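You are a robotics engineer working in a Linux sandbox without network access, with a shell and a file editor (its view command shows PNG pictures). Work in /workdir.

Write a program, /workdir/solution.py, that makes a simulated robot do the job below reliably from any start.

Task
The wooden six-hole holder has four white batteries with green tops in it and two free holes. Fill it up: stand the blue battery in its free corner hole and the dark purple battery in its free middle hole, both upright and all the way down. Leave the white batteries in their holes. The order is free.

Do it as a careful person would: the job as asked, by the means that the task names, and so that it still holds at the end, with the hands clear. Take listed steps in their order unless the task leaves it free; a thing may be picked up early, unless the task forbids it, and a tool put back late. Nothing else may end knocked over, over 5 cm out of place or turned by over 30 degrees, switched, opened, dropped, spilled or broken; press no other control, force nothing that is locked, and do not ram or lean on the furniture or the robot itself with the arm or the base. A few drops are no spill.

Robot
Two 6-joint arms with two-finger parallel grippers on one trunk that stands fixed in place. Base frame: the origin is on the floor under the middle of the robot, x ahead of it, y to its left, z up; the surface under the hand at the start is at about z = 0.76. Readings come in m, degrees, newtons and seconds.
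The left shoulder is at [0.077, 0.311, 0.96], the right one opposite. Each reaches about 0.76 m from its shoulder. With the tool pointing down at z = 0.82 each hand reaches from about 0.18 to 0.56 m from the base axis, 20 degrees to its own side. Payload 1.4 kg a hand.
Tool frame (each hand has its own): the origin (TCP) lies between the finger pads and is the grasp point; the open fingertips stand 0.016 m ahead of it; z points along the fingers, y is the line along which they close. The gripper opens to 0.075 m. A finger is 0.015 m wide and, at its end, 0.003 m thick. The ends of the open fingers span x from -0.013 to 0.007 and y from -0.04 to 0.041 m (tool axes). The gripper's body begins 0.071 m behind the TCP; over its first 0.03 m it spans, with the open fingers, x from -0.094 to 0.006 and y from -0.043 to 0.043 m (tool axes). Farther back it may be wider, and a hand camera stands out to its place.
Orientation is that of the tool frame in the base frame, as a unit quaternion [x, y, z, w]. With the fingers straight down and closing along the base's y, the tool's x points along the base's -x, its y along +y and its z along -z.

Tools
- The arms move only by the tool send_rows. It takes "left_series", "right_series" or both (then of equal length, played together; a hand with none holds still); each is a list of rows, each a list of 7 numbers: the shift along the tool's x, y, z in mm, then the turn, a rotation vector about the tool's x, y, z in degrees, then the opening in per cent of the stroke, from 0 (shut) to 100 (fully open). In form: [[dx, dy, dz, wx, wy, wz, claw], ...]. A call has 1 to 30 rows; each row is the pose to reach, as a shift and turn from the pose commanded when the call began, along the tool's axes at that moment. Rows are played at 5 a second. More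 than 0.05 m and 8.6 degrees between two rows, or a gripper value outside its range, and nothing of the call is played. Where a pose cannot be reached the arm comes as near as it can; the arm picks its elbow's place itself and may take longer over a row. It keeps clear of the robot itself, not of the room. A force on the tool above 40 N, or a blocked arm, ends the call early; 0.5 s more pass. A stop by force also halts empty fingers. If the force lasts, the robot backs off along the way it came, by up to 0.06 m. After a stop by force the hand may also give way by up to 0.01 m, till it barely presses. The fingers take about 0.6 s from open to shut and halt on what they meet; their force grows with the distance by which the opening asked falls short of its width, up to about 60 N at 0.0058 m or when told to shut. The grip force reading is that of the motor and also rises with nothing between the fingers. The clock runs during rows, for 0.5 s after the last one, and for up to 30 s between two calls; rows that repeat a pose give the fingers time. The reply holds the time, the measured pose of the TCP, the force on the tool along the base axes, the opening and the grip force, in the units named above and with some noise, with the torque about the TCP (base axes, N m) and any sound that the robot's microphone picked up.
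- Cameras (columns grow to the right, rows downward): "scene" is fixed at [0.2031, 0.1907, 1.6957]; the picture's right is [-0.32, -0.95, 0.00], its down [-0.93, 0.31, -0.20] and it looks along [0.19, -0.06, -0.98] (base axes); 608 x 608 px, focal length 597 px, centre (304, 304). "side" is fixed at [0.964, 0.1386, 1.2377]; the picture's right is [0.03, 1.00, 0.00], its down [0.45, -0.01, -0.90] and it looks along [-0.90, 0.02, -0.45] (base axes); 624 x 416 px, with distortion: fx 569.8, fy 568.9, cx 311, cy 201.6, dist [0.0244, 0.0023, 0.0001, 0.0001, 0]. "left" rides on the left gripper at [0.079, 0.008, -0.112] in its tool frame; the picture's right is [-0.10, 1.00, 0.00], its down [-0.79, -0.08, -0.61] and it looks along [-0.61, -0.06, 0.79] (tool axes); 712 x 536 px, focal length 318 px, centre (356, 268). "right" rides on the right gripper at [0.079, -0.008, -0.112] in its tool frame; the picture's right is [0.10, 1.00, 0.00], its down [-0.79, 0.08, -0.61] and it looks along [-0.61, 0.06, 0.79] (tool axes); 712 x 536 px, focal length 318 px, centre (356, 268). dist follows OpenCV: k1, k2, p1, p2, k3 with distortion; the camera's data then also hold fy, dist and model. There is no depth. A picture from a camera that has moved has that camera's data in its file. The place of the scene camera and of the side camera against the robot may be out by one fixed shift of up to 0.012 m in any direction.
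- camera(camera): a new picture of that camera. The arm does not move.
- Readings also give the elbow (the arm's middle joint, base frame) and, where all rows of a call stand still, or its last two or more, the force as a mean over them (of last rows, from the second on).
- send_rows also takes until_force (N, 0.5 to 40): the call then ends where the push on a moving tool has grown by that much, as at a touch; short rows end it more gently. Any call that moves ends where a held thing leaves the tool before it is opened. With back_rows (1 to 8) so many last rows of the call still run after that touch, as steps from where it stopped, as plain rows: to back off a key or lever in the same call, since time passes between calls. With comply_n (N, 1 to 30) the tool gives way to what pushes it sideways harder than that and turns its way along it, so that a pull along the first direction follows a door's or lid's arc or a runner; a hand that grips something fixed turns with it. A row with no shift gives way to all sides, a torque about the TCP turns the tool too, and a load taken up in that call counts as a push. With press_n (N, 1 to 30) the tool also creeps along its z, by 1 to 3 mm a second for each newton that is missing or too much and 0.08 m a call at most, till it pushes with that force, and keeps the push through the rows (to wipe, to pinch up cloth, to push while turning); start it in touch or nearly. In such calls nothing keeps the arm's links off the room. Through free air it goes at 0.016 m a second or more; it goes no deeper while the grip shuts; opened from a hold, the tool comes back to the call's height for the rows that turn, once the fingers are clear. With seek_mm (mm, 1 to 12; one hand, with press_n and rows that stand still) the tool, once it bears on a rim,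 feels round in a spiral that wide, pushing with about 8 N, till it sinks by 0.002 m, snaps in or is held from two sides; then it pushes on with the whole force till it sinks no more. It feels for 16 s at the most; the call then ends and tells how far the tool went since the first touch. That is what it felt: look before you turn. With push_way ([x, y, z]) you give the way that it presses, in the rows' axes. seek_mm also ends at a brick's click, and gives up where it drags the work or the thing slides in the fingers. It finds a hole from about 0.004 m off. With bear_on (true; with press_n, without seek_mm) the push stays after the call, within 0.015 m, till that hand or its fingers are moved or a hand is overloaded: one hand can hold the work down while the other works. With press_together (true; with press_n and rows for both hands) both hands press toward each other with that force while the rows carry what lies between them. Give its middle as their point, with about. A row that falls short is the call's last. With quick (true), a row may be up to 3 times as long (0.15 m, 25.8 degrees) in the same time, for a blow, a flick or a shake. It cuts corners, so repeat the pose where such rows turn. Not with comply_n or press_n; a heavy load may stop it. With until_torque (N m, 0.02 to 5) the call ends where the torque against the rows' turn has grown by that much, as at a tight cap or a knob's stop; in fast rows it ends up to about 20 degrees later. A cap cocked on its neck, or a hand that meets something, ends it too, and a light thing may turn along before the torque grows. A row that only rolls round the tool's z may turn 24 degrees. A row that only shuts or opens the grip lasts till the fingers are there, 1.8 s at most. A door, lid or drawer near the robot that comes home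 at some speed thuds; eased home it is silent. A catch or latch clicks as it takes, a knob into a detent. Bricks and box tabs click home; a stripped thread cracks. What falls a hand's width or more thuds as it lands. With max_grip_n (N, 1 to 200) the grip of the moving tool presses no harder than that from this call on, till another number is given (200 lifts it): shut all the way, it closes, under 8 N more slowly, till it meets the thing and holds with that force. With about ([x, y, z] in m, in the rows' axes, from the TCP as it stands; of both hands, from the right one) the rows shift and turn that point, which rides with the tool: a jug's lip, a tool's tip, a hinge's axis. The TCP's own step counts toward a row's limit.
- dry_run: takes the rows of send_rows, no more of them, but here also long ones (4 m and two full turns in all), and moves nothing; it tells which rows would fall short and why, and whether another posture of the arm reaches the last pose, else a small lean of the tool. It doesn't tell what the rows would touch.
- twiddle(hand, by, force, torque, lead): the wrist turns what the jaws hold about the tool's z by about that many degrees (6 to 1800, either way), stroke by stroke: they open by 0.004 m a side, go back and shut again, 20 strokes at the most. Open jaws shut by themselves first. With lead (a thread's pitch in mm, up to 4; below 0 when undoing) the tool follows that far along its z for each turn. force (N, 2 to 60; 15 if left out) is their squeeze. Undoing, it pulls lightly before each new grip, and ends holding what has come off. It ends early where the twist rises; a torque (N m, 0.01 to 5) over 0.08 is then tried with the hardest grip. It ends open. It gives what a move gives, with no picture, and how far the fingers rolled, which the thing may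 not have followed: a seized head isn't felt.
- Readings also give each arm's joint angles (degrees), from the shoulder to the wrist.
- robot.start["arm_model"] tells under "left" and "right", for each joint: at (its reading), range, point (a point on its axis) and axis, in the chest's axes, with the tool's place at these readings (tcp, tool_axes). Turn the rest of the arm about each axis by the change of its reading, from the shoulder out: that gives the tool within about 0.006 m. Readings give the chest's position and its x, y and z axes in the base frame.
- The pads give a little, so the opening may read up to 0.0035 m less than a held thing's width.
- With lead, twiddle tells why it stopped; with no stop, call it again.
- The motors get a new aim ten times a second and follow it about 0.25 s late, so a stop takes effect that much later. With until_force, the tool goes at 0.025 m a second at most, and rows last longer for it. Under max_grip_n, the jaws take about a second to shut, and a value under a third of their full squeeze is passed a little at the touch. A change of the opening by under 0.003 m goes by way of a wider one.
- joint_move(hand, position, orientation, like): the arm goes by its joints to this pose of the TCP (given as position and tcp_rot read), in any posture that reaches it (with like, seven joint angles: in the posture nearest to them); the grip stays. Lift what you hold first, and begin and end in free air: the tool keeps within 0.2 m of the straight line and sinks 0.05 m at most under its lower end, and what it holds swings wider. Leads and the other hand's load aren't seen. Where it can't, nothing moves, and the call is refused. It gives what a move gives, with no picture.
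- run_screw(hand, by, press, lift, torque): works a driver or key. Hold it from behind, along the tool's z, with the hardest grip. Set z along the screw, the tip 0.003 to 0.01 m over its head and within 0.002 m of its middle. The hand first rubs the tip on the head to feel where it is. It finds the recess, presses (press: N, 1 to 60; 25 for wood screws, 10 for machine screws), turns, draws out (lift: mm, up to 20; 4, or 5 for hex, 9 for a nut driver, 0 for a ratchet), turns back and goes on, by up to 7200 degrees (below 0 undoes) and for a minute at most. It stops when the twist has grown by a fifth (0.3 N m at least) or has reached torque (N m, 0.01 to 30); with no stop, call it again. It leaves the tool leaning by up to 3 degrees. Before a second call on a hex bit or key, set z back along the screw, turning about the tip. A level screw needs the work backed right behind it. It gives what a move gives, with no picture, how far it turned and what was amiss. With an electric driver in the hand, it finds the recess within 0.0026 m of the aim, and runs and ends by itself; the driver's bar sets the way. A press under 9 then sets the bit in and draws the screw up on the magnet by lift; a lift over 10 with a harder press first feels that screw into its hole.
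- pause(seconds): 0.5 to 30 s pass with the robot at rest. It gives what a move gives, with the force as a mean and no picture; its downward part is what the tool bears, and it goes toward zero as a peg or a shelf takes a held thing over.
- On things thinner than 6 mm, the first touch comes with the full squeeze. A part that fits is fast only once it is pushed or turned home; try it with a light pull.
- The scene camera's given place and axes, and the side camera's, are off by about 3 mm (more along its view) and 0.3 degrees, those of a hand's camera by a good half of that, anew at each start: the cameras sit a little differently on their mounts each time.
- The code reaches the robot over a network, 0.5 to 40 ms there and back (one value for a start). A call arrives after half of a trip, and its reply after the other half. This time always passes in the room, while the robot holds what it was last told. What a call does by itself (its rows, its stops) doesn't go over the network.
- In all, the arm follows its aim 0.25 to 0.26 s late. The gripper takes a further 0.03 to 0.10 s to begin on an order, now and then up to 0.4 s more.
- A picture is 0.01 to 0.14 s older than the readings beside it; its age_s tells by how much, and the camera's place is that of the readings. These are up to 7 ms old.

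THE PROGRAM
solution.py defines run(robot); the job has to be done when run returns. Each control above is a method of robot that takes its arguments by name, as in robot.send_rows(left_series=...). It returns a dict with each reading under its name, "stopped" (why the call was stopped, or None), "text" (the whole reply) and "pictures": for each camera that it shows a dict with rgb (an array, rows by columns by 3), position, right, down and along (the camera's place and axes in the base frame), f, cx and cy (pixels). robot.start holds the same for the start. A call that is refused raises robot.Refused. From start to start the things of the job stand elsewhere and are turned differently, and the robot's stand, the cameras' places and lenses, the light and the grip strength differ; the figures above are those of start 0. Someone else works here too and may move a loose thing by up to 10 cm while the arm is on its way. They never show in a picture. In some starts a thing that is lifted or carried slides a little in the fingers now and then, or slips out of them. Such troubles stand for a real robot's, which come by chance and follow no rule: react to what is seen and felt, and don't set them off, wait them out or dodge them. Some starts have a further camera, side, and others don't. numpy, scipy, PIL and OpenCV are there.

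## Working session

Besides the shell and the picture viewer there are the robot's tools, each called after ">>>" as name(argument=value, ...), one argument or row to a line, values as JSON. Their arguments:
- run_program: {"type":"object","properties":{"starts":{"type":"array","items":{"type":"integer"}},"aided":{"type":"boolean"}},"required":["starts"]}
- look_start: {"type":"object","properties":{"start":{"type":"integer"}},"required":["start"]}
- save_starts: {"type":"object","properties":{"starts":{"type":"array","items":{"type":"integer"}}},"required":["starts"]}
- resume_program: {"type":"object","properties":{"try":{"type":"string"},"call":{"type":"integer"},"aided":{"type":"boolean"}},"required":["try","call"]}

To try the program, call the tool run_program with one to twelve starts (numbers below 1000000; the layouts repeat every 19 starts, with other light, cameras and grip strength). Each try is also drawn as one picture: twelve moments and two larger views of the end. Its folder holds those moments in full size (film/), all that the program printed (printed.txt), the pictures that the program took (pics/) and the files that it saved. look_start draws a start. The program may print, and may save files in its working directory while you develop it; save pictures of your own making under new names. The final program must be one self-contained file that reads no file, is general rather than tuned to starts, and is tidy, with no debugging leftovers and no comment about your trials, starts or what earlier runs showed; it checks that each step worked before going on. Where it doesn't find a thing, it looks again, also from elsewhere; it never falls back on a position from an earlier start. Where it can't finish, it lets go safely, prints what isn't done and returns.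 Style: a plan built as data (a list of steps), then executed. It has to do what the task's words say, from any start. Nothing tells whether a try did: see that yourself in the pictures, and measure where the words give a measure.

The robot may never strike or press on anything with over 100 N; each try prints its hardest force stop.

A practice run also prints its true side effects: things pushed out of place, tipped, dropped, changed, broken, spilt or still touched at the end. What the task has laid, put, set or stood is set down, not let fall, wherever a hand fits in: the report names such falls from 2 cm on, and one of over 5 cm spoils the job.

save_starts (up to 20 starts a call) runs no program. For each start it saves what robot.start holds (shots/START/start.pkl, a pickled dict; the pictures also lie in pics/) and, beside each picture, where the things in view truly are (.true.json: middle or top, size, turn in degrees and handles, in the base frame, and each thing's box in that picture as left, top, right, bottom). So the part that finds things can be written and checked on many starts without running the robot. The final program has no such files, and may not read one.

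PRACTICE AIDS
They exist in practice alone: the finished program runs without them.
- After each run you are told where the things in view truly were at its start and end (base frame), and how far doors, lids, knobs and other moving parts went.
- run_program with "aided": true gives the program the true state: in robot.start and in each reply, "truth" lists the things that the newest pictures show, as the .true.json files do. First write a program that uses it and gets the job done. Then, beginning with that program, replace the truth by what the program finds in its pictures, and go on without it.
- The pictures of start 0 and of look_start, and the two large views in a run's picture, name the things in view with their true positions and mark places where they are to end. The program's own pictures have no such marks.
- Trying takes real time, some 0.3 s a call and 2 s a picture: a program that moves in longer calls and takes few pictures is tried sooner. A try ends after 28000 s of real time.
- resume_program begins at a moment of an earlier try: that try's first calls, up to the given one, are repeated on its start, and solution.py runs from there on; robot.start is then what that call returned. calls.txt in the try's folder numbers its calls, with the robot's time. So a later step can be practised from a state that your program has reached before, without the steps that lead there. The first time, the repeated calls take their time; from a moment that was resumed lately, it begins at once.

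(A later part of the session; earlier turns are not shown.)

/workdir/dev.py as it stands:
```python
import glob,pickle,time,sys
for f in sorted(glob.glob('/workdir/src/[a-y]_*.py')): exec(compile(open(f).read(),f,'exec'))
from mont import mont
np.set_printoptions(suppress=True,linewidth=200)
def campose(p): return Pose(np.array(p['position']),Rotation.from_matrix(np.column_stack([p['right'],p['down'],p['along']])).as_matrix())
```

```bash
cd /workdir && cat src/e_cell.py
```

```text
# ---------------------------------------------------------------- looking

# From where the left hand looks the table over, till all is found; the right one mirrors it.
# Each has the offset from the workplace of what it looks at, azimuth, elevation and distance.
VIEWPOINTS = [((0.0, 0.06), 135, 46, 0.38), ((0.03, 0.10), 160, 66, 0.33), ((0.08, 0.05), 100, 50, 0.36),
              ((-0.06, 0.18), 170, 72, 0.34), ((0.12, 0.26), 180, 55, 0.38)]
HEADROOM = 0.12  # a hand that travels empty keeps this far over the table


def overhead(points):
    return TABLE + HEADROOM


class Cell:
    """The two arms, and what they have seen of the table."""

    def __init__(self, robot):
        self.robot = robot
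        self.arms = [Arm(robot, "left"), Arm(robot, "right")]
        self.scenery = None
        self.loose = {}
        self.overviews = []
        self.setbacks = 0
        self.random = np.random.default_rng(0)

    def scatter(self):
        """A small extra cost, by which the choices come to differ after repeated setbacks."""
        return self.random.uniform(0, np.clip(self.setbacks - 1, 0, 2))

    def other(self, arm):
        return self.arms[arm is self.arms[0]]

    def holding(self):
        return next((arm for arm in self.arms if arm.held is not None), None)

    def ground(self, points, spread, without=None):
        """The height of the known things under each point, each widened by spread."""
        flat = abs(to_local(self.scenery.holder, points)[:, :2])
        height = np.full(len(points), TABLE)
        height[(flat - PLATE).max(1) < spread] += HEIGHT - DEPTH
        height[(flat - BOX).max(1) < spread] = TABLE + HEIGHT
        for battery in self.scenery.batteries() + [b for b in self.loose.values() if b.colour != without]:
            spine = along(battery, np.linspace(0, LENGTH, 8))
            over = norm(level(points - spine[:, None])).min(0) < RADIUS + spread
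            height[over] = np.maximum(height[over], spine[:, 2].max() + max(RADIUS * np.sin(tilt(battery)), 2 * MM))
        return height

    def seen_as(self, surface, points):
        """How clearly any overview shows this kind of surface on the table under each point."""
        pixels = [(view, view.project(under(points))) for view in self.overviews if view.locked]
        return np.max([sample(view.maps[surface], uv) * view.shows(uv) for view, uv in pixels]
                      + [np.zeros(points.shape[:-1])], 0)

    def cluttered(self, points):
        """Which points may hang over some bulky thing that has no part in the job."""
        return (self.seen_as("clutter", points) > 0.5) & (norm(level(points - self.scenery.holder.p)) > 0.13)

    def over_things(self, points):
        """How low these points of a hand may hang while it carries a battery."""
        return np.where(self.cluttered(points), overhead(points), self.ground(points, 15 * MM) + 20 * MM)

    def look(self, arm):
        """A new view from a hand, locked on the holder if it shows that."""
        picture = self.robot.camera(camera=arm.hand)["pictures"][arm.hand]
        arm.calibrate(picture)
        view = View(picture, arm.camera_for(arm.pose))
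        for each in self.arms:
            cover_gripper(view, each.pose, each.width, 2)
        found = self.scenery and self.lock(view, arm.doubt())
        if not found and view.pose.p[2] > TABLE + HEADROOM:
            found = self.search_holder(arm, view)
        if found:
            _, view.pose, covariance = found
            view.locked = True
            arm.learn(view.pose, covariance)
            miss = view.project(self.scenery.holder.p, arm.camera_for(arm.pose)) - view.project(self.scenery.holder.p)
            if norm(miss) * view.pixel_size(self.scenery.holder.p) > 1.5 * MM:
                arm.sightings.clear()  # they are from before the holder was nudged
                arm.learn(view.pose, covariance)
        return view

    def lock(self, view, doubt):
        """Lock on the holder near its known place; a view that grazes its top will not do."""
        holder = self.scenery.holder
        if unit(view.pose.p - holder.p)[2] < np.sin(14 * DEG):
            return None
        batteries = self.scenery.batteries() + list(self.loose.values())
        batteries += [arm.battery() for arm in self.arms if arm.held is not None]
        return lock_on(view, [(holder, batteries)], min(70, 4 + int(doubt / view.pixel_size(holder.p))))

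    def search_holder(self, arm, view):
        """Lock on the holder wherever it is in the view; if that is a new place, go by that from now on."""
        found = find_holder(view)
        if found is None:
            return None
        holder, whites = found
        if self.scenery is None:
            self.scenery = Scenery(holder, whites)
        shift = self.scenery.holder.p - holder.p
        if norm(shift) > arm.doubt() + 5 * MM or self.scenery.holder.R[:, 0] @ holder.R[:, 0] < np.cos(8 * DEG):
            self.scenery.holder, self.overviews = holder, []
            for each in self.arms:
                each.sightings.clear()
            raise Setback("the holder is not where it was")
        view.pose = Pose(view.pose.p + shift, view.pose.R)
        return self.lock(view, 15 * MM)

    def survey(self):
        """Find the holder, and the held battery or else both, from as many viewpoints as it takes."""
        earlier, self.overviews = self.overviews, []
        for count, viewpoint in enumerate(VIEWPOINTS):
            self.withdraw(viewpoint)
            self.overviews += [self.look(arm) for arm in self.arms]
            if any(view.locked for view in self.overviews):
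                if self.holding():
                    self.overviews = earlier[:4] + self.overviews
                    self.sight_held(self.holding())
                    return
                if self.locate() and count >= self.setbacks // 3:
                    return
        if not any(view.locked for view in self.overviews):
            raise Setback("the holder is not to be seen")

    def withdraw(self, viewpoint):
        """Take the empty hands up to a viewpoint, the lower one first, as far as they get."""
        offset, azimuth, elevation, distance = viewpoint
        for arm in sorted(self.arms, key=lambda each: each.pose.p[2]):
            if arm.held is None:
                target = WORKPLACE + (offset[0], arm.side * offset[1], 0)
                pose = arm.looking_at(target, azimuth * DEG, elevation * DEG, distance)
                if self.holding():
                    busy = cKDTree(self.holding().bulk(self.holding().pose))
                    while busy.query(to_world(pose, gripper_points(STROKE)))[0].min() < 0.08:
                        pose = Pose(pose.p + (0, 0.02 * arm.side, 0), pose.R)
                with contextlib.suppress(Setback):
                    arm.follow(arm.route(pose, overhead))
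                if arm.opening < STROKE and arm.pose.p[2] > TABLE + HEADROOM:
                    arm.set_opening(STROKE)

    def locate(self):
        """Note where the overviews show the batteries, in their holes or loose; tells if that is sure."""
        scenery, locked = self.scenery, [view for view in self.overviews if view.locked]
        scenery.filled = {hole: colour for hole, colour in scenery.filled.items() if colour not in JOB}
        for colour, name in JOB.items():
            battery = seated(scenery.holder, scenery.holes[name], colour)
            down, proud = (sum(likeness(view, shifted(battery, lift * UP), scenery) for view in locked)
                           for lift in (0, 12 * MM))
            if down > max(proud, 0.09):
                scenery.filled[scenery.holes[name]] = colour

        def merit(choice):
            places = [middle(battery) for _, _, battery in choice if battery]
            clash = any(norm(a - b) < 1.5 * RADIUS for a, b in itertools.combinations(places, 2))
            return 0 if clash else sum(score for score, _, _ in choice)

        choice = max(itertools.product(*map(self.candidates, self.still_to_do())), key=merit)
        self.loose = {battery.colour: battery for _, _, battery in choice if battery}
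        return all(sure for _, sure, _ in choice)

    def still_to_do(self):
        return [colour for colour in JOB if not self.scenery or colour not in self.scenery.filled.values()]

    def candidates(self, colour):
        """Where a loose battery may be, or None: each with a score and whether two views agree on it."""
        locked = [view for view in self.overviews if view.locked]

        def rated(battery, views):
            scores = sorted([0] + [evidence(view, battery, self.scenery) for view in views])
            return sum(scores), scores[-2] > 0.15, battery

        found = [(0.25, False, None)]
        for view in self.overviews:
            for battery in find_on_table(view, colour, self.scenery):
                battery = self.refit(locked, battery, resting(battery, MM)) or battery
                found.append(rated(battery, {view, *locked}))
        if self.setbacks or not max(found, key=lambda option: option[0])[1]:
            for battery in find_anywhere(locked, colour, self.scenery):
                score, sure, _ = rated(battery, locked)
                found.append((0.85 * score * sure, sure, battery))
        return found

    def refit(self, views, battery, beliefs, reach=12):
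        """The battery's pose fitted anew, or None if the views do not show it about there."""
        battery, share = fit_battery(views, battery, beliefs, self.scenery, reach)
        shown = share > 0.2 and any(likeness(view, battery, self.scenery) > 0.15 for view in views)
        return battery if shown else None

    def sight_loose(self, arm, colour):
        """Measure a loose battery anew, and the hand against it."""
        own, other = self.look(arm), self.look(self.other(arm))
        before = self.loose[colour]
        locked = [view for view in (own, other) if view.locked]
        battery = self.refit(locked, before, resting(before, MM))
        if not own.locked:
            # A small shift in this view is the hand's error; a large one means that the battery has moved.
            known, reach = battery or before, ((18 if battery else 10) + 2 * self.setbacks) * MM
            guess = seek(own, known, arm.doubt(), self.scenery)
            guess = shifted(guess, own.on_level(own.project(middle(guess)), middle(known)[2]) - middle(guess))
            seen = self.refit([own], guess, near(guess, 3 * MM, 4 * DEG))
            battery = known if seen and misfit(seen, known) < reach else None
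            if battery:
                carry = lever(own.pose.p - middle(seen)) * np.repeat([MM, 10 * DEG], 3)
                camera = Pose(own.pose.p + middle(known) - middle(seen), own.pose.R)
                arm.learn(camera, carry @ carry.T, lasting=False)
        if battery is None:
            raise Setback(f"the {colour} battery is not where it was")
        self.loose[colour] = battery
        return battery

    def sight_held(self, arm):
        """Measure where the held battery is, with both cameras; it may have slid or swung in the fingers."""
        own, other = self.look(arm), self.look(self.other(arm))
        views = [view for view in (own, other) if view.locked] or [own]
        tool = arm.tool_for(own.pose)
        best_score, best = 0.0, None
        for swing in np.array([0, -15, 15, -30, 30, -50, 50]) * DEG:
            guess = arm.battery(Pose(tool.p, tool.R @ turn([0, swing, 0])))
            held = self.refit([own], guess, in_fingers(guess, tool), 18) or guess
            battery = self.refit(views, held, near(held, 6 * MM, 5 * DEG), 18)
            if battery:
                held = battery if own in views else held
                score = likeness(own, held, self.scenery) + likeness(views[-1], battery, self.scenery)
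                if score > best_score:
                    best_score, best = score + 0.15 * (swing == 0), (held, battery)
            if best_score > 1.1:
                break
        if best is None:
            raise Setback(f"the {arm.held.colour} battery is not to be seen in the fingers")
        slide = misfit(best[0], arm.battery(tool))
        arm.hold(best[0], tool)
        if slide > 8 * MM:
            raise Setback(f"the {arm.held.colour} battery has slid in the fingers")
        return best[1]

    def post_watcher(self, worker, route, battery):
        """Send the other hand to where it is off the worker's route and sees the holder and the battery's place."""
        arm, scenery, at_work = self.other(worker), self.scenery, route[-1]
        busy = cKDTree(np.vstack([worker.bulk(pose) for pose in route]))
        spot = middle(battery)
        workers_sight = unit(spot - worker.camera_for(at_work).p)

        def cost(pose):
            hand = to_world(pose, gripper_points(STROKE))
            if hand[:, 2].min() < TABLE + HEADROOM or busy.query(hand)[0].min() < 0.035:
                return np.inf
            view = arm.foresee(pose, at_work)
            holder_seen = len(seen_edges(view, view.pose, scenery.holder, scenery.batteries())[0])
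            battery_seen = len(seen_outline(view, battery, scenery)[0])
            return (1.5 * view.pixel_size(spot) / MM + 3 * ramp(holder_seen, 190, 80) + 3 * ramp(battery_seen, 90, 20)
                    + 1.5 * (unit(spot - view.pose.p) @ workers_sight) ** 2 + norm(pose.p - present.p))

        present = arm.pose
        poses = [arm.looking_at((spot + scenery.holder.p) / 2, *place) for place in itertools.product(
            np.arange(60, 200, 20) * DEG, (38 * DEG, 50 * DEG), (0.25, 0.29, 0.34, 0.42), np.array([-40, 0, 40, 80]) * DEG)]
        options = sorted(((cost(pose) + self.scatter(), pose) for pose in poses), key=lambda option: option[0])
        best_cost, best = np.inf, None
        for view_cost, pose in options:
            if view_cost < best_cost:
                gap = busy.query(arm.bulk(pose))[0].min()
                total = view_cost + 0.3 * arm.strain(pose) + 6 * ramp(gap, 0.08 + 0.02 * min(self.setbacks, 3), 0.02)
                if total < best_cost and gap > 0.02:
                    best_cost, best = total, pose
        if best is None:
            raise Setback(f"the {arm.hand} hand has nowhere to watch from")
        arm.opening = STROKE
        arm.follow(arm.route(best, overhead))

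    def approach(self, arm, goal, battery, later=()):
        """Bring a hand to a pose by a battery's place; the other one watches, clear of the later poses too."""
        route = arm.route(goal, overhead if arm.held is None else self.over_things)
        self.post_watcher(arm, [*route[::2], goal, *later, raised(goal, -HOVER / 2)], battery)
        arm.follow(route)
```

```bash
cd /workdir && cat src/c_battery.py; cat debug.py; cat dg.sh; cat inj.sh; cat ds.py; ls runs | tail -5
```

```text
# ---------------------------------------------------------------- the batteries

# Parts of an outline: sleeve against background, sleeve against band, band against background.
SIDE, SEAM, BAND = range(3)


def outline(battery, eye):
    """A battery's outline as an eye sees it: points, tangents, outward ways and parts."""
    height = (eye - battery.foot) @ battery.axis
    toward = eye - along(battery, height)
    limit = np.arccos(min(RADIUS / max(norm(toward), 1e-6), 0.95))
    front = unit(toward)
    across = np.cross(battery.axis, front)
    low, high = SLEEVE[battery.colour]
    pieces = []

    def line(angle, start, end, count, part):
        out = np.cos(angle) * front + np.sin(angle) * across
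        pieces.append((along(battery, np.linspace(start, end, count)) + RADIUS * out, battery.axis, out, part))

    def arc(distance, sign, far, part):
        angles = np.linspace(-0.8, 0.8, 14)[:, None] * limit + np.pi * far
        out = np.cos(angles) * front + np.sin(angles) * across
        pieces.append((along(battery, distance) + RADIUS * out, np.cross(battery.axis, out),
                       sign * battery.axis, part))

    for angle in (-limit, limit):
        line(angle, low + MM, high - 2.5 * MM, 24, SIDE)
        line(angle, high + 2 * MM, LENGTH - MM, 5, BAND)
    arc(0, -1, height < 0, BAND if low else SIDE)
    if low:
        arc(low, -1, False, SEAM)
    arc(high, 1, False, SEAM)
    arc(LENGTH, 1, height > LENGTH, BAND)
    columns = [np.vstack([np.broadcast_to(piece[k], piece[0].shape) for piece in pieces]) for k in range(3)]
    return (*columns, np.concatenate([np.full(len(piece[0]), piece[3]) for piece in pieces]))


def seen_outline(view, battery, scenery):
    """The points of the outline that a view shows, with their pixels, normals and parts."""
    points, tangents, ways, parts = outline(battery, view.pose.p)
    uv = view.project(points)
    normals = unit(view.project(points + 1e-4 * tangents) - uv)[:, ::-1] * (1, -1)
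    normals *= np.sign(((view.project(points + 1e-4 * ways) - uv) * normals).sum(1))[:, None]
    seen = view.shows(uv) & ~scenery.hides(points, view.pose.p)
    return points[seen], uv[seen], normals[seen], parts[seen]


def seen_surface(view, battery, start, end, scenery):
    """Up to 100 pixels on the part of a stretch of a battery that a view shows."""
    toward = view.pose.p - battery.foot
    front = unit(toward - (toward @ battery.axis) * battery.axis)
    ring = [np.cos(a) * front + np.sin(a) * np.cross(battery.axis, front) for a in np.linspace(-0.9, 0.9, 10)]
    points = along(battery, np.linspace(start + 2 * MM, end - 2 * MM, 10))[:, None] + RADIUS * np.array(ring)
    points = points.reshape(-1, 3)
    uv = view.project(points)
    return uv[view.shows(uv) & ~scenery.hides(points, view.pose.p)]


def likeness(view, battery, scenery):
    """How well a view shows a battery in this pose, from 0 to about 1."""
    _, uv, normals, _ = seen_outline(view, battery, scenery)
    sleeve = seen_surface(view, battery, *SLEEVE[battery.colour], scenery)
    if len(uv) < 12 or len(sleeve) < 12:
        return 0.0
    band = seen_surface(view, battery, SLEEVE[battery.colour][1], LENGTH, scenery)
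    paleness = sample(view.maps["pale"], band).mean() if len(band) > 20 else 0.5
    coloured, gap = view.maps[battery.colour], 1.5 + 1.5 * MM / view.pixel_size(battery.foot)
    contrast = sample(coloured, sleeve).mean() - 2 * sample(coloured, uv + gap * normals).mean()
    return max(contrast, 0.0) * (0.5 + 0.5 * paleness)


def evidence(view, battery, scenery):
    """The likeness, lowered where the sleeve has rather the other battery's hue."""
    sleeve = seen_surface(view, battery, *SLEEVE[battery.colour], scenery)
    if len(sleeve) == 0:
        return 0.0
    warmth = np.percentile(sample(view.warmth, sleeve), 15) - (0.2 if stands(battery) else -0.15)
    blueness = ramp(warmth, 0.12, -0.12)
    return likeness(view, battery, scenery) * (1 - 0.6 * abs(blueness - (battery.colour == "blue")))


def edge_offsets(view, colour, uv, normals, parts, reach):
    """How far along each normal the battery's outline lies, and whether that edge is clear."""
    steps = np.arange(-reach, reach + 0.1, 0.5)

    def mean_at(image, shifts):
        return np.mean([profiles(image, uv, normals, steps + shift) for shift in shifts], 0)

    coloured = view.maps[colour]
    if reach > 5:
        fall = mean_at(coloured, (-3, -2, -1)) - mean_at(coloured, (1, 2, 3, 5))
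        offset, height = peaks(fall * (1 - 0.3 * (steps / reach) ** 2), steps)
        return offset, (height > 0.25) & (parts != BAND)

    inward = -np.arange(2.0, 7.0)
    pixels, is_sleeve = profiles(view.linear, uv, normals, inward), profiles(coloured, uv, normals, inward) > 0.5
    if is_sleeve.sum() < 5:
        return np.zeros(len(uv)), np.zeros(len(uv), bool)
    nearby = profiles(view.linear, uv, normals, np.arange(-3.0, 4.0))
    lightest = nearby[np.arange(len(uv)), nearby[..., 2].argmax(1)]
    inner = np.where((parts == BAND)[:, None], nearby[:, 1:3].mean(1), np.percentile(pixels[is_sleeve], 40, axis=0))
    outer = profiles(view.linear, uv, normals, reach + np.array([0.5, 1.5])).mean(1)
    outer = np.where((parts == SEAM)[:, None], lightest, outer)

    # Weigh the colour channels so that shading, shadows and white lettering count little.
    spread = np.eye(3) * (0.035 * (inner + outer).mean(1) + 0.002)[:, None, None] ** 2
    for change in (0.3 * inner * (parts != SEAM)[:, None], 0.1 * outer * (parts != SEAM)[:, None],
                   np.outer(parts == SIDE, LETTERING[colour] * view.white)):
        spread = spread + change[:, :, None] * change[:, None]
    weights = np.linalg.solve(spread, (inner - outer)[..., None])[..., 0]
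    contrast = (weights * (inner - outer)).sum(1) + 1e-9
    fall = ((mean_at(view.linear, (-1,)) - mean_at(view.linear, (1,))) * weights[:, None]).sum(2)
    offset, height = peaks(fall / contrast[:, None], steps)
    is_band = sample(view.maps["pale"], uv + (offset[:, None] - 1.5) * normals) > 0.5
    return offset, (height > 0.25) & (contrast > 3) & np.where(parts == BAND, is_band, is_sleeve.any(1))


def fit_battery(views, battery, beliefs, scenery, reach=12):
    """Fit a battery's pose to its outline in the views; gives it and the share of edges that match.

    beliefs(battery) gives what else is known of the pose, as errors in standard deviations.
    """
    for pixels in (reach, max(0.6 * reach, 6), 6, 4, 3, 2.5, 2, 2):
        centre = middle(battery)
        basis = block_diag(np.eye(3), np.linalg.svd(battery.axis[None])[2][1:])

        def moved(step, points):
            change = step[:5] @ basis
            return (points - centre) @ turn(change[3:]).T + centre + change[:3]

        def changed(step):
            foot, top = moved(step, along(battery, np.array([0.0, 1.0])))
            return Battery(battery.colour, foot, top - foot)

        # In each view the outline may be a little too wide, shifted, or of the wrong size.
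        rows, flaws, offsets, valids = [], [], [], []
        for view in views:
            points, uv, normals, parts = seen_outline(view, battery, scenery)
            if len(uv) == 0:
                continue
            offset, valid = edge_offsets(view, battery.colour, uv, normals, parts, pixels)
            rows.append(np.column_stack([((view.project(moved(d, points)) - uv) * normals).sum(1) / 1e-5
                                         for d in 1e-5 * np.eye(5)]))
            flaws.append(np.column_stack([np.full(len(uv), 0.3), 0.6 * normals,
                                          0.04 * rows[-1][:, :3] @ (centre - view.pose.p)]))
            offsets.append(offset)
            valids.append(valid)
        if sum(valid.sum() for valid in valids) < 10:
            return battery, 0.0
        jacobian = np.hstack([np.vstack(rows), block_diag(*flaws)])
        offset, valid, doubt = np.concatenate(offsets), np.concatenate(valids), beliefs(battery)
        slopes = np.column_stack([(beliefs(changed(d)) - doubt) / 1e-5 for d in 1e-5 * np.eye(5)])
        information = np.diag(np.array([0.01] * 3 + [0.2] * 2) ** -2.0) + slopes.T @ slopes
        pull = np.r_[np.linalg.solve(information, -slopes.T @ doubt), np.zeros(4 * len(rows))]
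        step, _ = robust_step(jacobian, offset, valid / (0.45 * pixels) ** 2, pixels,
                              block_diag(information, np.eye(4 * len(rows))), pull)
        battery = changed(step)
    return battery, (valid & (abs(offset - jacobian @ step) < 1)).mean()


def resting(guess, slack):
    """The belief that a battery has the height and the tilt of a guess, within slack in height."""
    def beliefs(battery):
        lean = (battery.axis - guess.axis) * ((1, 1, 0) if stands(guess) else (0, 0, 0.6))
        return np.r_[(middle(battery) - middle(guess))[2], 0.1 * lean] / slack
    return beliefs


def near(guess, slack, angle):
    """The belief that a battery is about where a guess has it."""
    return lambda battery: np.r_[(middle(battery) - middle(guess)) / slack, (battery.axis - guess.axis) / angle]


def in_fingers(guess, tool):
    """The belief that a held battery may have slid along the fingers, but not through them."""
    loosely = near(guess, 4 * MM, 6 * DEG)
    return lambda battery: np.r_[(ends(battery) - ends(guess)) @ tool.R[:, 1] / MM, loosely(battery)]


def seek(view, battery, reach, scenery):
    """The battery shifted across a view, by up to reach, to where the sleeve's colour is."""
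    size = view.pixel_size(middle(battery))
    _, uv, normals, _ = seen_outline(view, battery, scenery)
    sleeve = seen_surface(view, battery, *SLEEVE[battery.colour], scenery)
    if len(uv) == 0 or len(sleeve) == 0:
        return battery
    pixels = int(reach / size)
    inside, around = (sum(patches(view.maps[battery.colour], part, pixels)) / len(part)
                      for part in (sleeve, uv + 3 * normals))
    shift = np.array(cv2.minMaxLoc(inside - around)[3]) - pixels
    return shifted(battery, view.pose.R[:, :2] @ shift * size)


def blobs(view, colour):
    """The pixels in the middle of each patch of a colour that could be a battery."""
    mask = (view.maps[colour] > 0.5).astype(np.uint8) * view.free
    mask = cv2.morphologyEx(mask, cv2.MORPH_CLOSE, np.ones((3, 3)))
    mask = cv2.morphologyEx(mask, cv2.MORPH_OPEN, np.ones((4, 4)))
    mask = cv2.morphologyEx(mask, cv2.MORPH_CLOSE, np.ones((7, 7)))
    _, _, stats, centres = cv2.connectedComponentsWithStats(mask)
    found = []
    for area, uv in zip(stats[1:, cv2.CC_STAT_AREA], centres[1:]):
        spot = view.on_level(uv, TABLE + 2 * RADIUS)
        size = np.sqrt(area) * view.pixel_size(spot)
        if norm(spot - view.pose.p) < 0.6 and 6 * MM < size < 45 * MM:
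            found.append((abs(size - 22 * MM), uv))
    return [uv for _, uv in sorted(found, key=lambda f: f[0])[:8]]


def sleeve_spots(view, colour):
    return blobs(view, "purple") + (blobs(view, "azure") if colour == "blue" else [])


def find_on_table(view, colour, scenery):
    """Poses, standing or lying on the table, in which a view may show a battery."""
    found, half = [], np.mean(SLEEVE[colour])
    for uv in sleeve_spots(view, colour):
        guesses = [Battery(colour, view.on_level(uv, TABLE + max(half * axis[2], RADIUS)) - half * axis, axis)
                   for axis in [UP] + [heading(yaw) for yaw in YAWS]]
        lying = sorted(guesses[1:], key=lambda guess: -likeness(view, guess, scenery))
        for guess in guesses[:1] + lying[:2]:
            if likeness(view, guess, scenery) > 0.03:
                beliefs = resting(guess, (0.5 if view.locked else 4) * MM)
                found.append(fit_battery([view], guess, beliefs, scenery))
    return [battery for battery, share in found if share > 0.2]


def find_anywhere(views, colour, scenery):
    """Poses of any kind in which several views together may show a battery."""
    rays = [(view.pose.p, view.ray(uv)) for view in views for uv in sleeve_spots(view, colour)]
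    crossings = []
    for (p, a), (q, b) in itertools.combinations(rays, 2):
        if a @ b < np.cos(20 * DEG):
            s, t = np.linalg.lstsq(np.column_stack([a, -b]), q - p, rcond=None)[0]
            point = (p + s * a + q + t * b) / 2
            if (norm(p + s * a - point) < 5 * MM and 0 < point[2] - TABLE < HEIGHT + LENGTH
                    and all(norm(point - other) > 8 * MM for other in crossings)):
                crossings.append(point)
    axes = [UP] + [np.cos(angle) * UP + np.sin(angle) * heading(yaw)
                   for angle in np.array([30, 60, 90, 120]) * DEG for yaw in YAWS[::2]]
    found = []
    for point in sorted(crossings, key=lambda crossing: norm(crossing - scenery.holder.p))[:5]:
        guesses = [Battery(colour, point - np.mean(SLEEVE[colour]) * axis, axis) for axis in axes]
        guesses.sort(key=lambda guess: -sum(likeness(view, guess, scenery) for view in views))
        found += [fit_battery(views, guess, near(guess, 10 * MM, 30 * DEG), scenery) for guess in guesses[:2]]
    return [battery for battery, share in found if share > 0.2]


class Scenery:
    """The holder and the batteries in it."""

    def __init__(self, holder, whites):
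        self.holder = holder
        self.filled = dict.fromkeys(whites, "white")
        free = [k for k in range(len(HOLES)) if k not in whites]
        self.holes = {"corner" if HOLES[k, 1] else "middle": k for k in free}

    def batteries(self):
        return [seated(self.holder, hole, colour) for hole, colour in self.filled.items()]

    def mouth(self, name):
        return to_world(self.holder, HOLES[self.holes[name]])

    def hides(self, points, eye):
        return behind_batteries(points, eye, self.batteries()) | behind_box(points, eye, self.holder)



# ================= debug layer (never part of the final file)
import pickle, time, traceback
np.set_printoptions(suppress=True, linewidth=200, precision=1)
_OUT=open('dbg.txt','w'); _LOG=[]; _S={'n':0,'truth':{}, 'cell':None,'t':0}
def dbg(*a): print(f"[{_S['n']} {_S['t']:.0f}s]",*a,file=_OUT); _OUT.flush()
class _Spy:
    def __init__(s,r): s._r=r; s.start=r.start; s.Refused=r.Refused; s._tr(r.start)
    def _tr(s,rep):
        for t in rep.get('truth') or []:
            if t['name']=='zinc carbon battery': _S['truth']['blue']=t
            if t['name']=='alkaline battery': _S['truth']['purple']=t
            if t['name']=='wooden battery holder': _S['truth']['H']=t
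    def __getattr__(s,n):
        def f(**k):
            rep=getattr(s._r,n)(**k); _S['n']+=1; s._tr(rep); _S['t']=rep.get('time_s',_S['t'])
            if n=='send_rows':
                h='left' if 'left_series' in k else 'right'; rows=k[h+'_series']
                dbg('   mv',h[0],len(rows),np.array(rows[-1]),{a:b for a,b in k.items() if 'series' not in a},'->',np.array(rep[h+'_position'])/MM,'F',np.array(rep[h+'_contact_force']),'w %.1f'%(rep[h+'_width']/MM),rep['stopped'] or '')
                x=[l for l in rep['text'].split('\n') if not l.startswith(('left_','right_','chest','time','truth')) and 'joints allow' not in l and 'mean' not in l]
                if x: dbg('NOTE',x)
            if n=='camera': _S['pic']=rep['pictures'][k['camera']]; _S['k']=_S.get('k',-1)+1
            return rep
        return f
def _true(colour):
    T=_S['truth']; c=_S['cell']
    if colour not in T or 'H' not in T or c.scenery is None: return None
    H=Pose(np.array(T['H']['centre'])+15*MM*UP,turn((T['H']['yaw']-90)*DEG*UP))
    return to_world(c.scenery.holder,to_local(H,np.array(T[colour]['centre']))),T[colour].get('tilt')
def _bat(b):
    if b is None: return 'None'
    t=_true(b.colour)
    return f"{b.colour} foot {b.foot/MM} axis {b.axis/DEG}"+(f" ERR {(along(b,25*MM)-t[0])/MM} truetilt {t[1]}" if t else '')
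def _ori(p): return f"{p.p/MM} yaw {bearing(p.R[:,0])/DEG%360:.0f} lean {np.arcsin(p.R[2,0])/DEG:.0f}"
def _wrap(owner,name,after=None,before=None):
    old=owner[name] if isinstance(owner,dict) else getattr(owner,name)
    def new(*a,**k):
        if before: before(*a,**k)
        t=time.process_time(); r=old(*a,**k); _S['cpu']=time.process_time()-t
        if after: after(r,*a,**k)
        return r
    new.__name__=name
    if isinstance(owner,dict): owner[name]=new
    else: setattr(owner,name,new)
def _b_look(c,arm): _S['cell']=c; _S['prior']=arm.pose
def _a_look(v,c,arm):
    e=arm.error_at(arm.angles)
    dbg('  look',arm.hand[0],'LOCK' if v.locked else 'free','jump',(arm.pose.p-_S['prior'].p)/MM,turn_vector(arm.pose.R@_S['prior'].R.T)/DEG,'err',e[:3]/MM,e[3:]/DEG,('foot-mouth %s'%((arm.battery().foot-c.scenery.mouth(JOB[arm.held.colour]))/MM)) if arm.held is not None else '')
    pic={k:v_ for k,v_ in _S['pic'].items() if k!='rgb'}
    _LOG.append(dict(n=_S['n'],k=_S['k'],q=arm.angles,read=tuple(arm.read),F=arm.force,truth=dict(_S['truth']),hand=arm.hand,pic=pic,pose=tuple(v.pose),prior=tuple(arm.camera_for(_S['prior'])),locked=v.locked,free=np.packbits(v.free),tools=[(tuple(a.pose),a.width) for a in c.arms],
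        holder=c.scenery and tuple(c.scenery.holder),filled=c.scenery and dict(c.scenery.filled),guess=[tuple(b) for b in list(c.loose.values())+[a.battery() for a in c.arms if a.held is not None]],fit=None))
def _a_sight(b,c,arm,*a,**k):
    dbg(' sight',_bat(b), ('held %s %s'%(arm.held.foot/MM,arm.held.axis/DEG)) if arm.held is not None else '')
    for l in _LOG[-2:]: l['fit']=b and tuple(b)
_wrap(Cell,'look',_a_look,_b_look); _wrap(Cell,'sight_loose',_a_sight); _wrap(Cell,'sight_held',_a_sight)
_wrap(Cell,'survey',lambda r,c,*a:dbg('SURVEY',c.scenery and (c.scenery.holder.p/MM,round(bearing(c.scenery.holder.R[:,0])/DEG,1),{int(k):v for k,v in c.scenery.filled.items() if v!='white'}),[_bat(b) for b in c.loose.values()]))
_wrap(Cell,'post_watcher',lambda r,c,w,route,b:dbg(' watcher',_ori(c.other(w).pose),'cam-spot',(c.other(w).camera_for(c.other(w).pose).p-middle(b))/MM,'goal',_ori(route[-1]),'cpu %.1f'%_S['cpu']))
_wrap(globals(),'choose_grip',lambda r,*a:r[1] and dbg(' grip %.1f'%r[0],r[1].hand,_ori(r[2]),r[3],'cpu %.1f'%_S['cpu']))
for _n in ('pick_up','set_on_table','insert','put_aside'):
    if _n in globals(): _wrap(globals(),_n,None,lambda c,*a,_n=_n:dbg('STEP',_n if not a or a[1].destination is not pose_lying or _n=='pick_up' else 'lay_down',*a[:1]))
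STAGES=[s._replace(put=globals()[s.put.__name__]) for s in STAGES]
_wrap(Setback,'__init__',None,lambda s,*a:dbg('SETBACK',*a))
_run=run
def run(robot):
    pickle.dump({k:({h:p for h,p in v.items() if h in('left','right')} if k=='pictures' else v) for k,v in robot.start.items()},open('start.pkl','wb'))
    try: _run(_Spy(robot))
    except Exception: dbg(traceback.format_exc()); print(traceback.format_exc()[-600:])
    finally: dbg('END cpu',time.process_time()); pickle.dump(_LOG,open('log.pkl','wb'))
#!/bin/bash
cd /workdir; python ds.py $1 'INJECT \(|SETBACK|Trace|Error|STEP|END' | sed "s/^  //; s/\[\([0-9]*\) [0-9]*s\]/\1/; s/INJECT//; s/SETBACK the/!/; s/ battery//; s/'//g; s/, /,/g; s/(stopped in.*//" | cut -c1-90 | tr '\n' ' ' | sed 's/ \(0[0-9][0-9]_start\)/\n\1/g'; echo
#!/bin/bash
# ./inj.sh 'lambda r: [...]'
cd /workdir; python - "$1" <<'P'
import sys
open('/tmp/inj.py','w').write(open('inject.py').read().replace('SCENARIOS',sys.argv[1]))
P
./build.sh /tmp/inj.py
"""digest of runs: python ds.py 012 [pattern]"""
import sys,glob,re
pat=sys.argv[2] if len(sys.argv)>2 else 'SETBACK|Trace|Error|END|STEP'
for f in sorted(glob.glob(f'runs/{sys.argv[1]}*/dbg.txt'),key=lambda f:[int(x) for x in re.findall(r'\d+',f)]):
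    out=[]
    for l in open(f):
        if re.search(pat,l):
            l=re.sub(r' +',' ',l.strip()); l=re.sub(r'^\[(\d+) \d+s\] STEP (\w)\w+ (\w)\w+',r'\1\2\3',l); out.append(l[:170])
    print(f.split('/')[1],(' ' if len(sys.argv)<3 else '\n  ').join(['']+out))
018_start23
019_start20
019_start24
019_start25
019_start26
```

```bash
cd /workdir && ./dg.sh 019; awk -F'[][ ]' '$2>=120 && $2<=158' runs/019_start24/dbg.txt | cut -c1-220 | sed 's/  */ /g'; cat inject.py
```

```text
019_start20  4pp 18  (slide,purple,insert,-3.0,13) 20ip 21  (drop,purple,insert,0.52) 22 ! purple is not in the fingers 27pb 43  (slide,blue,set_on_table,4.7,-3) 45sb 46  (drop,blue,set_on_table,0.73) 47 ! blue is not in the fingers 52pb 64  (slide,blue,set_on_table,2.0,-8) 66sb 71 ! blue has slid in the fingers 77 !re is no way to go on with the blue 78 STEP put_aside 91pb 107sb 124pb 137  (slide,blue,insert,3.0,1) 139ib 163pp 176lp 192pp 206sp 223pp 235  (slide,purple,insert,-2.3,-2) 237ip 259 END cpu 69.832213844
019_start24  4pp 18  (slide,purple,insert,1.7,12) 20ip 22  (drop,purple,insert,0.51) 23 ! purple is not in the fingers 28pp 41sp 57pp 71  (slide,purple,insert,-2.9,5) 73ip 77 ! purple has slid in the fingers 83sp 99pp 113ip 134pb 146  (slide,blue,set_on_table,-1.4,3) 148sb 151 ! blue is not in the fingers 156pb 170  (slide,blue,set_on_table,0.4,11) 172sb 192pb 205  (slide,blue,insert,-0.4,9) 207ib 208  (drop,blue,insert,0.35) 209 ! blue is not in the fingers 218pb 232lb 249pb 262sb 279pb 291  (slide,blue,insert,4.1,-2) 293ib 315 END cpu 74.091603226
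019_start25  4pp 17  (slide,purple,insert,-1.4,12) 19ip 20  (drop,purple,insert,0.68) 21 ! purple is not in the fingers 26pb 31 ! blue is not where it was 36pb 50  (slide,blue,set_on_table,4.1,9) 52sb 53  (drop,blue,set_on_table,0.56) 54 ! blue is not in the fingers 63pb 82  (slide,blue,set_on_table,4.1,8) 84sb 101pb 114  (slide,blue,insert,1.2,11) 116ib 121 ! blue has slid in the fingers 122 STEP put_aside 136pb 147  (slide,blue,insert,-0.3,-4) 149ib 171pp 185lp 185 ! purple cannot be put down as it is held 191 !re is no way to go on with the purple 197 !re is no way to go on with the purple 203 !re is no way to go on with the purple 204 STEP put_aside 217pp 230lp 230 ! purple cannot be put down as it is held 236 !re is no way to go on with the purple 242 !re is no way to go on with the purple 248 !re is no way to go on with the purple 249 STEP put_aside 266pp 279lp 295pp 309sp 326pp 338  (slide,purple,insert,0.4,-6) 340ip 363 END cpu 141.424458636
019_start26  8pp 20  (slide,purple,insert,-0.9,-13) 22ip 24  (drop,purple,insert,0.61) 25 ! purple is not in the fingers 30pb 42  (slide,blue,set_on_table,-2.8,-7) 44sb 45  (drop,blue,set_on_table,0.44) 46 ! blue is not in the fingers 51pp 55 ! purple is not where it was 63pb 75  (slide,blue,set_on_table,-1.8,-9) 77sb 97 ! blue has not come to rest on the table 98 STEP put_aside 99 ! left arm was halted  111pb 124  (slide,blue,insert,-0.3,7) 126ib 150pp 165sp 182pp 194  (slide,purple,insert,1.2,8) 196ip 220 END cpu 86.959686419 
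[120 184s] mv l 3 [ 0.3 0.8 1. 0.4 -0. -0.2 0. ] {} -> [329.5 1.9 839.5] F [-1.1 -1.2 1.7] w 12.6 
[121 187s] mv l 9 [ 3.7 6.1 1.4 -1.2 0.7 0.3 0. ] {} -> [328.2 3.8 835.2] F [-2.3 1.3 0.8] w 12.6 
[122 187s] look l LOCK jump [ 0.2 -0.1 -0. ] [-0. -0. 0.] err [-0.3 -0.5 -2. ] [0.5 0.2 0.1] foot-mouth [ 0.1 0.1 -0.8]
[123 190s] mv l 13 [ -1.6 -16.2 14.5 -16. 8.2 4.5 0. ] {} -> [336.2 -8.3 826.1] F [-2.8 3.5 -0.6] w 12.6 
[124 190s] look l LOCK jump [ 0.6 -0.1 -0.3] [-0.2 -0.1 -0.2] err [ 1.4 0.4 -1.8] [0.3 0. 0.2] foot-mouth [ -0.3 0.5 -12.4]
[125 192s] mv l 7 [ 6.2 1.7 20.1 -0.4 0.1 -0.1 0. ] {} -> [337.1 -9.6 811.4] F [ 0.6 -0.8 4. ] w 12.6 
[126 192s] look l LOCK jump [0. 0.4 0.4] [0. 0.1 0. ] err [ 1.4 0.7 -1.4] [0.3 0.2 0.1] foot-mouth [ 0.5 -0.5 -26.7]
[127 193s] mv l 1 [-4.2 -2.9 -8.1 1.2 -0.3 -0.3 0. ] {} -> [337.2 -9.8 811.9] F [ 0.7 -1. 0.6] w 12.6 
[128 194s] mv l 2 [ 0. 0. 0. 0. 0. 0. 29.3] {} -> [338.3 -10.1 811.1] F [ 2.2 -2.7 -0.3] w 21.7 
[129 197s] mv l 11 [-14.4 -3. -54.3 0.7 -0.4 0.2 29.3] {} -> [338. -9.9 860.9] F [ 0.7 0.3 -1.9] w 21.7 
[130 202s] mv l 22 [ -0.4 178.5 -122.6 20.8 -12.5 56.4 29.3] {} -> [266.3 155. 982. ] F [ 1.5 -1.2 1.8] w 21.7 
[131 203s] mv l 2 [ 0. 0. 0. 0. 0. 0. 100.] {} -> [266.2 154.9 982. ] F [ 0.9 -1.2 1.8] w 74.6 
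[132 205s] mv r 8 [ 40.7 102.2 55.2 10.4 -4.6 -13.4 100. ] {} -> [ 270.1 -151.7 969.5] F [3.5 0.9 2.3] w 74.8 
[133 205s] look l LOCK jump [-0.4 -0.7 0. ] [-0. 0. -0.3] err [-0. -0.5 -1.9] [-0.1 0.5 -0. ] 
[134 205s] look r LOCK jump [-0.2 0.4 0.2] [0.1 0. 0.1] err [-5.2 -0.1 5.2] [ 1.1 -3.1 0.6] 
[134 205s] SURVEY (array([323. , -8.6, 790. ]), np.float64(-0.7), {1: 'purple'}) ['blue foot [411.2 94.8 767.3] axis [ 0.7 57.3 -0.3] ERR [-0.2 0.6 0.2] truetilt 90']
[134 205s] grip 1.5 left [411.7 135.8 777.2] yaw 269 lean 31 0.0375 cpu 0.7
[134 205s] STEP pick_up blue
[134 205s] grip 1.5 left [411.7 135.8 777.2] yaw 269 lean 31 0.0375 cpu 0.7
[135 214s] mv r 23 [ 0.1 30.9 71.3 -23.6 -3.7 -74.8 100. ] {} -> [ 270.8 -107.3 909.1] F [-0.9 -0.1 1.1] w 74.8 
[135 214s] watcher [ 267.2 -104.9 913.5] yaw 308 lean -22 cam-spot [ -90.8 -328.2 219. ] goal [411.7 135.8 802.2] yaw 269 lean 31 cpu 0.9
[136 221s] mv l 30 [ -54.6 83.3 116.8 3.3 26.2 -126. 100. ] {} -> [397.6 140.6 909.8] F [-0.5 0.6 1.5] w 74.6 
[137 223s] mv l 8 [-40.9 -1.7 73.1 -0.8 2.1 -13. 100. ] {} -> [411.2 138.1 827.6] F [0.5 0.9 1.9] w 74.6 
[138 223s] look l LOCK jump [ 2. -1.2 0.5] [-0.2 0.3 0.1] err [ 2. -3.5 -0.7] [0.1 1. 0. ] 
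[139 223s] look r LOCK jump [-0.7 -0.5 -0.5] [-0. -0.3 0.1] err [-4.3 1.9 3.9] [ 1.7 -3. 0.6] 
[139 223s] sight blue foot [411.3 94.6 767.5] axis [ 0.5 57.3 0.1] ERR [-0.2 0.4 0.5] truetilt 90 
[140 226s] mv l 6 [-14.6 2.4 22.6 0.5 -0.9 0.1 50. ] {'until_force': 16} -> [408.3 138.6 801.4] F [0.1 0.1 2.8] w 37.6 
[141 226s] look l free jump [0. 0. 0.] [0. 0. 0.] err [ 1.9 -3.4 -0.7] [0.1 1. 0. ] 
[142 226s] look r LOCK jump [-0.1 -0.1 -0.1] [-0. -0. 0.] err [-4.4 1.8 3.8] [ 1.7 -3. 0.6] 
[142 226s] sight blue foot [411.6 95.1 767.3] axis [ 0.6 57.3 0.3] ERR [0.2 0.9 0.4] truetilt 90 
[143 228s] mv l 5 [-8.8 -1.4 18.2 0.2 -0.3 0.5 50. ] {'until_force': 16} -> [409.3 137.7 780.5] F [-1.2 0.6 2.3] w 37.6 
[144 228s] look l free jump [0. 0. 0.] [0. 0. 0.] err [ 2.7 -2.4 -0.4] [0.1 1. 0.1] 
[145 228s] look r LOCK jump [-0.1 -0. -0.1] [ 0. -0. -0.] err [-4.5 1.8 3.7] [ 1.7 -3. 0.6] 
[145 228s] sight blue foot [411.7 95.5 767. ] axis [ 0.8 57.3 0.7] ERR [0.3 1.2 0.3] truetilt 90 
[146 229s] mv l 3 [-2.5 3.1 4.9 -0.4 -0.5 0.3 50. ] {'until_force': 16} -> [408.3 137.2 777. ] F [0.9 1. 3.8] w 37.7 
[146 229s] INJECT ('slide', 'blue', 'set_on_table', -1.4, 3)
[147 230s] mv l 3 [ 0.1 0.5 -0.5 0.1 3.4 -0.4 50. ] {} -> [408.6 138. 776.8] F [ 0.8 -0.3 1.8] w 37.6 
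[148 232s] mv l 2 [0. 0. 0. 0. 0. 0. 0.] {} -> [407.5 137.4 777. ] F [-2.1 -0.6 2.9] w 13.0 
[148 232s] STEP set_on_table blue
[149 234s] mv r 5 [-22. -30.2 6.2 -8.3 9.2 1.6 100. ] {} -> [282.3 -73.4 916.2] F [-2.2 -3.4 -1.7] w 74.8 
[149 234s] watcher [277.4 -70. 918.1] yaw 305 lean -15 cam-spot [ -75.8 -217.6 222.8] goal [413.5 68.5 800.4] yaw 75 lean -59 cpu 0.8
[150 241s] mv l 30 [ 56.6 -9.7 -10. 11.8 16. 115.7 0. ] {} -> [410.2 98.7 804. ] F [-5.3 0.6 -0.1] w 12.9 
[151 244s] mv l 21 [-12.7 -27.7 8.9 10.4 -6. 74.2 0. ] {} -> [412. 80. 817.1] F [-0.4 -0.6 0.3] w 0.0 stopped in row 15 (left hand): the held thing left the tool; the commanded pose is now the measured one
[151 244s] NOTE ['stopped in row 15 (left hand): the held thing left the tool; the commanded pose is now the measured one']
[151 244s] SETBACK the blue battery is not in the fingers
[152 250s] mv l 25 [ -44.2 -192.2 -124.5 -43. 16. -23. 0. ] {} -> [264.6 153.6 981. ] F [ 2.6 -1.2 1.8] w 0.0 
[153 251s] mv l 2 [ 0. 0. 0. 0. 0. 0. 100.] {} -> [264.2 153.8 980.8] F [ 1.1 -0.7 0.7] w 75.0 
[154 256s] mv r 23 [ 46.8 52.6 -69.5 25. -9.4 75.4 100. ] {} -> [ 271.1 -153.6 970.1] F [2.8 1.6 2.3] w 74.8 
[155 256s] look l LOCK jump [ 0.3 0.3 -0.4] [ 0. 0. -0.] err [ 0.6 0.2 -2.4] [-0.1 0.5 0. ] 
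[156 256s] look r LOCK jump [-0.3 0.1 0. ] [0.1 0.1 0.2] err [-5.7 -0.3 5.1] [ 1.2 -3. 0.9] 
[156 256s] SURVEY (array([323. , -8.6, 790. ]), np.float64(-0.7), {1: 'purple'}) ['blue foot [415.2 48.9 767.5] axis [-50.3 27.4 -0.1] ERR [-7.7 4.5 0.5] truetilt 90']
[156 256s] grip 1.5 right [378.9 68. 777.5] yaw 336 lean 31 0.0405 cpu 0.6
[156 256s] STEP pick_up blue
[156 256s] grip 1.5 right [378.9 68. 777.5] yaw 336 lean 31 0.0405 cpu 0.6
[157 262s] mv l 11 [-59.1 201.7 47. 19. 7.3 4.3 100. ] {} -> [455.4 246.2 971.4] F [-6.2 -0.3 -2.9] w 75.0 
[157 262s] watcher [455.7 242.9 971. ] yaw 129 lean -22 cam-spot [ 19.8 292.2 269.8] goal [378.9 68. 802.5] yaw 336 lean 31 cpu 0.3
[158 269s] mv r 30 [-168.3 71.3 162.2 4.2 38.7 -109.3 100. ] {} -> [380.1 51.3 905. ] F [-2.6 -7.4 -0.4] w 74.8 
# ================= fault injection (never part of the final file)
_I={'step':None,'carry':False,'todo':None,'rng':None}
_SC=SCENARIOS
_old_get=_Spy.__getattr__
def _get(s,n):
    f=_old_get(s,n)
    if _I['todo'] is None:
        seed=int(abs(s.start['pictures']['left']['f']*1e3+s.start['pictures']['scene']['position'][0]*1e6))
        _I['rng']=np.random.default_rng(seed); _I['todo']=_SC(_I['rng']); dbg('INJECT plan',_I['todo'])
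    def g(**k):
        c=_S['cell']; arm=c and c.holding()
        if n=='send_rows' and arm and _I['carry'] and arm.hand+'_series' in k:
            _I['carry']=False
            for item in _I['todo']:
                if item[0]=='drop' and item[1:3]==(arm.held.colour,_I['step']):
                    _I['todo'].remove(item); dbg('INJECT',item)
                    key=arm.hand+'_series'; rows=k[key]; m=max(1,min(len(rows),int(item[3]*len(rows))))
                    rows=rows[:min(m,22)]; last=rows[-1][:6]
                    rep=f(**{key:rows+[last+[40.]]*3+[last+[0.]]*4})
                    rep=dict(rep,stopped='injected: the held thing left the tool')
                    return rep
        return f(**k)
    return g
_Spy.__getattr__=_get
_wrap(Cell,'post_watcher',lambda r,c,*a:_I.update(carry=True))
for _n in ('pick_up','set_on_table','insert'):
    _wrap(globals(),_n,None,lambda c,col,st,_n=_n:_I.update(step=_n,carry=False,colour=col,put=st.put.__name__))
STAGES=[s._replace(put=globals()[s.put.__name__]) for s in STAGES]
def _b_open(arm,opening):
    if opening==0:
        for item in _I['todo']:
            if item[0]=='slide' and item[1:3]==(_I['colour'],_I['put']):
                _I['todo'].remove(item); dbg('INJECT',item)
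                held,arm.held=arm.held,None; b=Battery(held.colour,to_world(arm.pose,held.foot),arm.pose.R@held.axis)
                arm.follow([Pose(arm.pose.p+item[3]*MM*b.axis+(0 if stands(b) else 1.5*MM*UP),arm.pose.R@turn([0,item[4]*DEG,0]))],5*MM); arm.held=held
                break
_wrap(Arm,'set_opening',None,_b_open)
```

```bash
cd /workdir && awk -F'[][ ]' '$2>=156 && $2<=222' runs/019_start24/dbg.txt | grep -E "sight|SURVEY|STEP|SETB|INJ" | cut -c1-220 | sed 's/  */ /g'; cat ov.py; ls runs/019_start24
```

```text
[156 256s] SURVEY (array([323. , -8.6, 790. ]), np.float64(-0.7), {1: 'purple'}) ['blue foot [415.2 48.9 767.5] axis [-50.3 27.4 -0.1] ERR [-7.7 4.5 0.5] truetilt 90']
[156 256s] STEP pick_up blue
[161 271s] sight blue foot [416.1 49.1 767.5] axis [-50.4 27.3 -0. ] ERR [-6.7 4.6 0.4] truetilt 90 
[164 273s] sight blue foot [416. 49.1 767.4] axis [-50.5 27.1 0. ] ERR [-6.9 4.6 0.4] truetilt 90 
[167 275s] sight blue foot [416. 49.1 767.3] axis [-50.5 27. 0.1] ERR [-6.9 4.5 0.4] truetilt 90 
[170 279s] INJECT ('slide', 'blue', 'set_on_table', 0.4, 11)
[172 282s] STEP set_on_table blue
[177 292s] sight blue foot [406.2 13.2 776.7] axis [ 6.4 -5.9 56.6] ERR [ 0.6 -3.6 4.4] truetilt 170 held [28.7 -0. 29.7] [-49. 0. -29.7]
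[180 294s] sight blue foot [409.2 8.9 770.3] axis [ 1.1 -1. 57.3] ERR [ 0.4 -1.8 6.3] truetilt 178 held [28.7 -0. 29.7] [-49. 0. -29.7]
[183 296s] sight blue foot [410.3 8.6 766.2] axis [ 0.2 -0.3 57.3] ERR [ 0.1 -1.7 6.2] truetilt 179 held [28.7 -0. 29.7] [-49. -0. -29.7]
[186 298s] sight blue foot [415.1 12.8 766.2] axis [-1.4 -0.5 57.3] ERR [-0.9 -2.5 6.2] truetilt 177 held [28.7 -0. 29.7] [-49. -0. -29.7]
[189 301s] sight blue foot [417.1 16.4 766.1] axis [-1. -1.1 57.3] ERR [-0.7 -2.2 6.1] truetilt 177 held [28. 0.5 28.4] [-48.6 -0. -30.3]
[192 306s] STEP pick_up blue
[196 316s] sight blue foot [420.4 16.8 761.2] axis [ 0.4 -0.5 57.3] ERR [ 3.2 -2.5 1.2] truetilt 180 
[200 319s] sight blue foot [420.2 16.6 761.7] axis [ 0.7 -0.9 57.3] ERR [ 3.1 -2.9 1.7] truetilt 180 
[203 322s] sight blue foot [420.4 16.3 762.1] axis [ 0.7 -1.1 57.3] ERR [ 3.3 -3.3 2.1] truetilt 180 
[205 324s] INJECT ('slide', 'blue', 'insert', -0.4, 9)
[207 327s] STEP insert blue
[208 333s] INJECT ('drop', 'blue', 'insert', 0.35)
[209 336s] SETBACK the blue battery is not in the fingers
[218 350s] SURVEY (array([323. , -8.6, 790. ]), np.float64(-0.7), {1: 'purple'}) ['blue foot [465.5 -87. 766.8] axis [-38.9 42. -0. ] ERR [-0.8 0.6 -0.2] truetilt 90']
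[218 350s] STEP pick_up blue
[222 367s] sight blue foot [464.6 -86.7 766.7] axis [-39. 41.9 0.2] ERR [-1.7 0.8 -0.2] truetilt 90 
"""overlay: python ov.py run n1 n2 ..."""
from dev import *
def load(run):
    L=pickle.load(open(f'runs/{run}/log.pkl','rb'))
    F=[f for f in sorted(glob.glob(f'runs/{run}/pics/*t.png'),key=lambda f:int(f.split('/')[-1].split('_')[0])) if '/000_' not in f]
    for l in L: l['file']=F[l['k']] if 'k' in l else F[[m['n'] for m in L].index(l['n'])]
    return {l['n']:l for l in L}
def mkview(run,l):
    pic=dict(l['pic'],rgb=cv2.imread(l['file'])[...,::-1].copy())
    v=View(pic,Pose(*l['pose'])); v.locked=l['locked']; v.free=np.unpackbits(l['free'])[:v.free.size].reshape(v.free.shape); v.rgb=pic['rgb']
    S=None
    if l['holder']: S=Scenery(Pose(*l['holder']),[k for k,c in l['filled'].items() if c=='white']); S.filled=dict(l['filled'])
    return v,S
def crop(v,S,b,half=70,size=480,marks=True,img=None):
    c=v.project(middle(b)); half=int(half*.5e-3/v.pixel_size(middle(b))); z=size/(2*half)
    M=np.array([[z,0,size/2-z*c[0]],[0,z,size/2-z*c[1]]])
    im=cv2.warpAffine((255*(v.rgb/255.)**.7).astype(np.uint8) if img is None else img,M,(size,size),flags=cv2.INTER_CUBIC)
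    T=lambda p:tuple(np.rint(M@np.r_[p,1]).astype(int))
    if marks:
        fr=cv2.warpAffine(v.free,M,(size,size)); im[cv2.morphologyEx(fr,cv2.MORPH_GRADIENT,np.ones((2,2)))>0]=(255,255,0)
        P,uv,n,parts=seen_outline(v,b,S)
        if len(P):
            off,ok=edge_offsets(v,b.colour,uv,n,parts,2.5)
            for p,o,k,nn in zip(uv,off,ok,n):
                cv2.circle(im,T(p),1,(0,255,0) if k else (255,0,0),-1)
        for p in seen_edges(v,v.pose,S.holder,S.batteries()+[b])[1]: cv2.circle(im,T(p),1,(0,200,255),-1)
    return im
if __name__=='__main__':
    run=sys.argv[1]; L=load(run); ims=[]
    full='full' in sys.argv
    for n in [a for a in sys.argv[2:] if a.isdigit()]:
        l=L[int(n)]; v,S=mkview(run,l)
        if full: im=v.rgb.copy(); im[cv2.morphologyEx(v.free,cv2.MORPH_GRADIENT,np.ones((2,2)))>0]=(255,255,0)
        else: im=crop(v,S,Battery(*(l['fit'] or l['guess'][-1])))
        cv2.putText(im,n+l['hand'][0],(5,20),0,.7,(255,255,255),2); ims.append(im)
    mont(ims,2 if full else 3,'v/m.png')
calls.txt
dbg.txt
film
film.png
log.pkl
pics
printed.txt
solution.py
start.pkl
```

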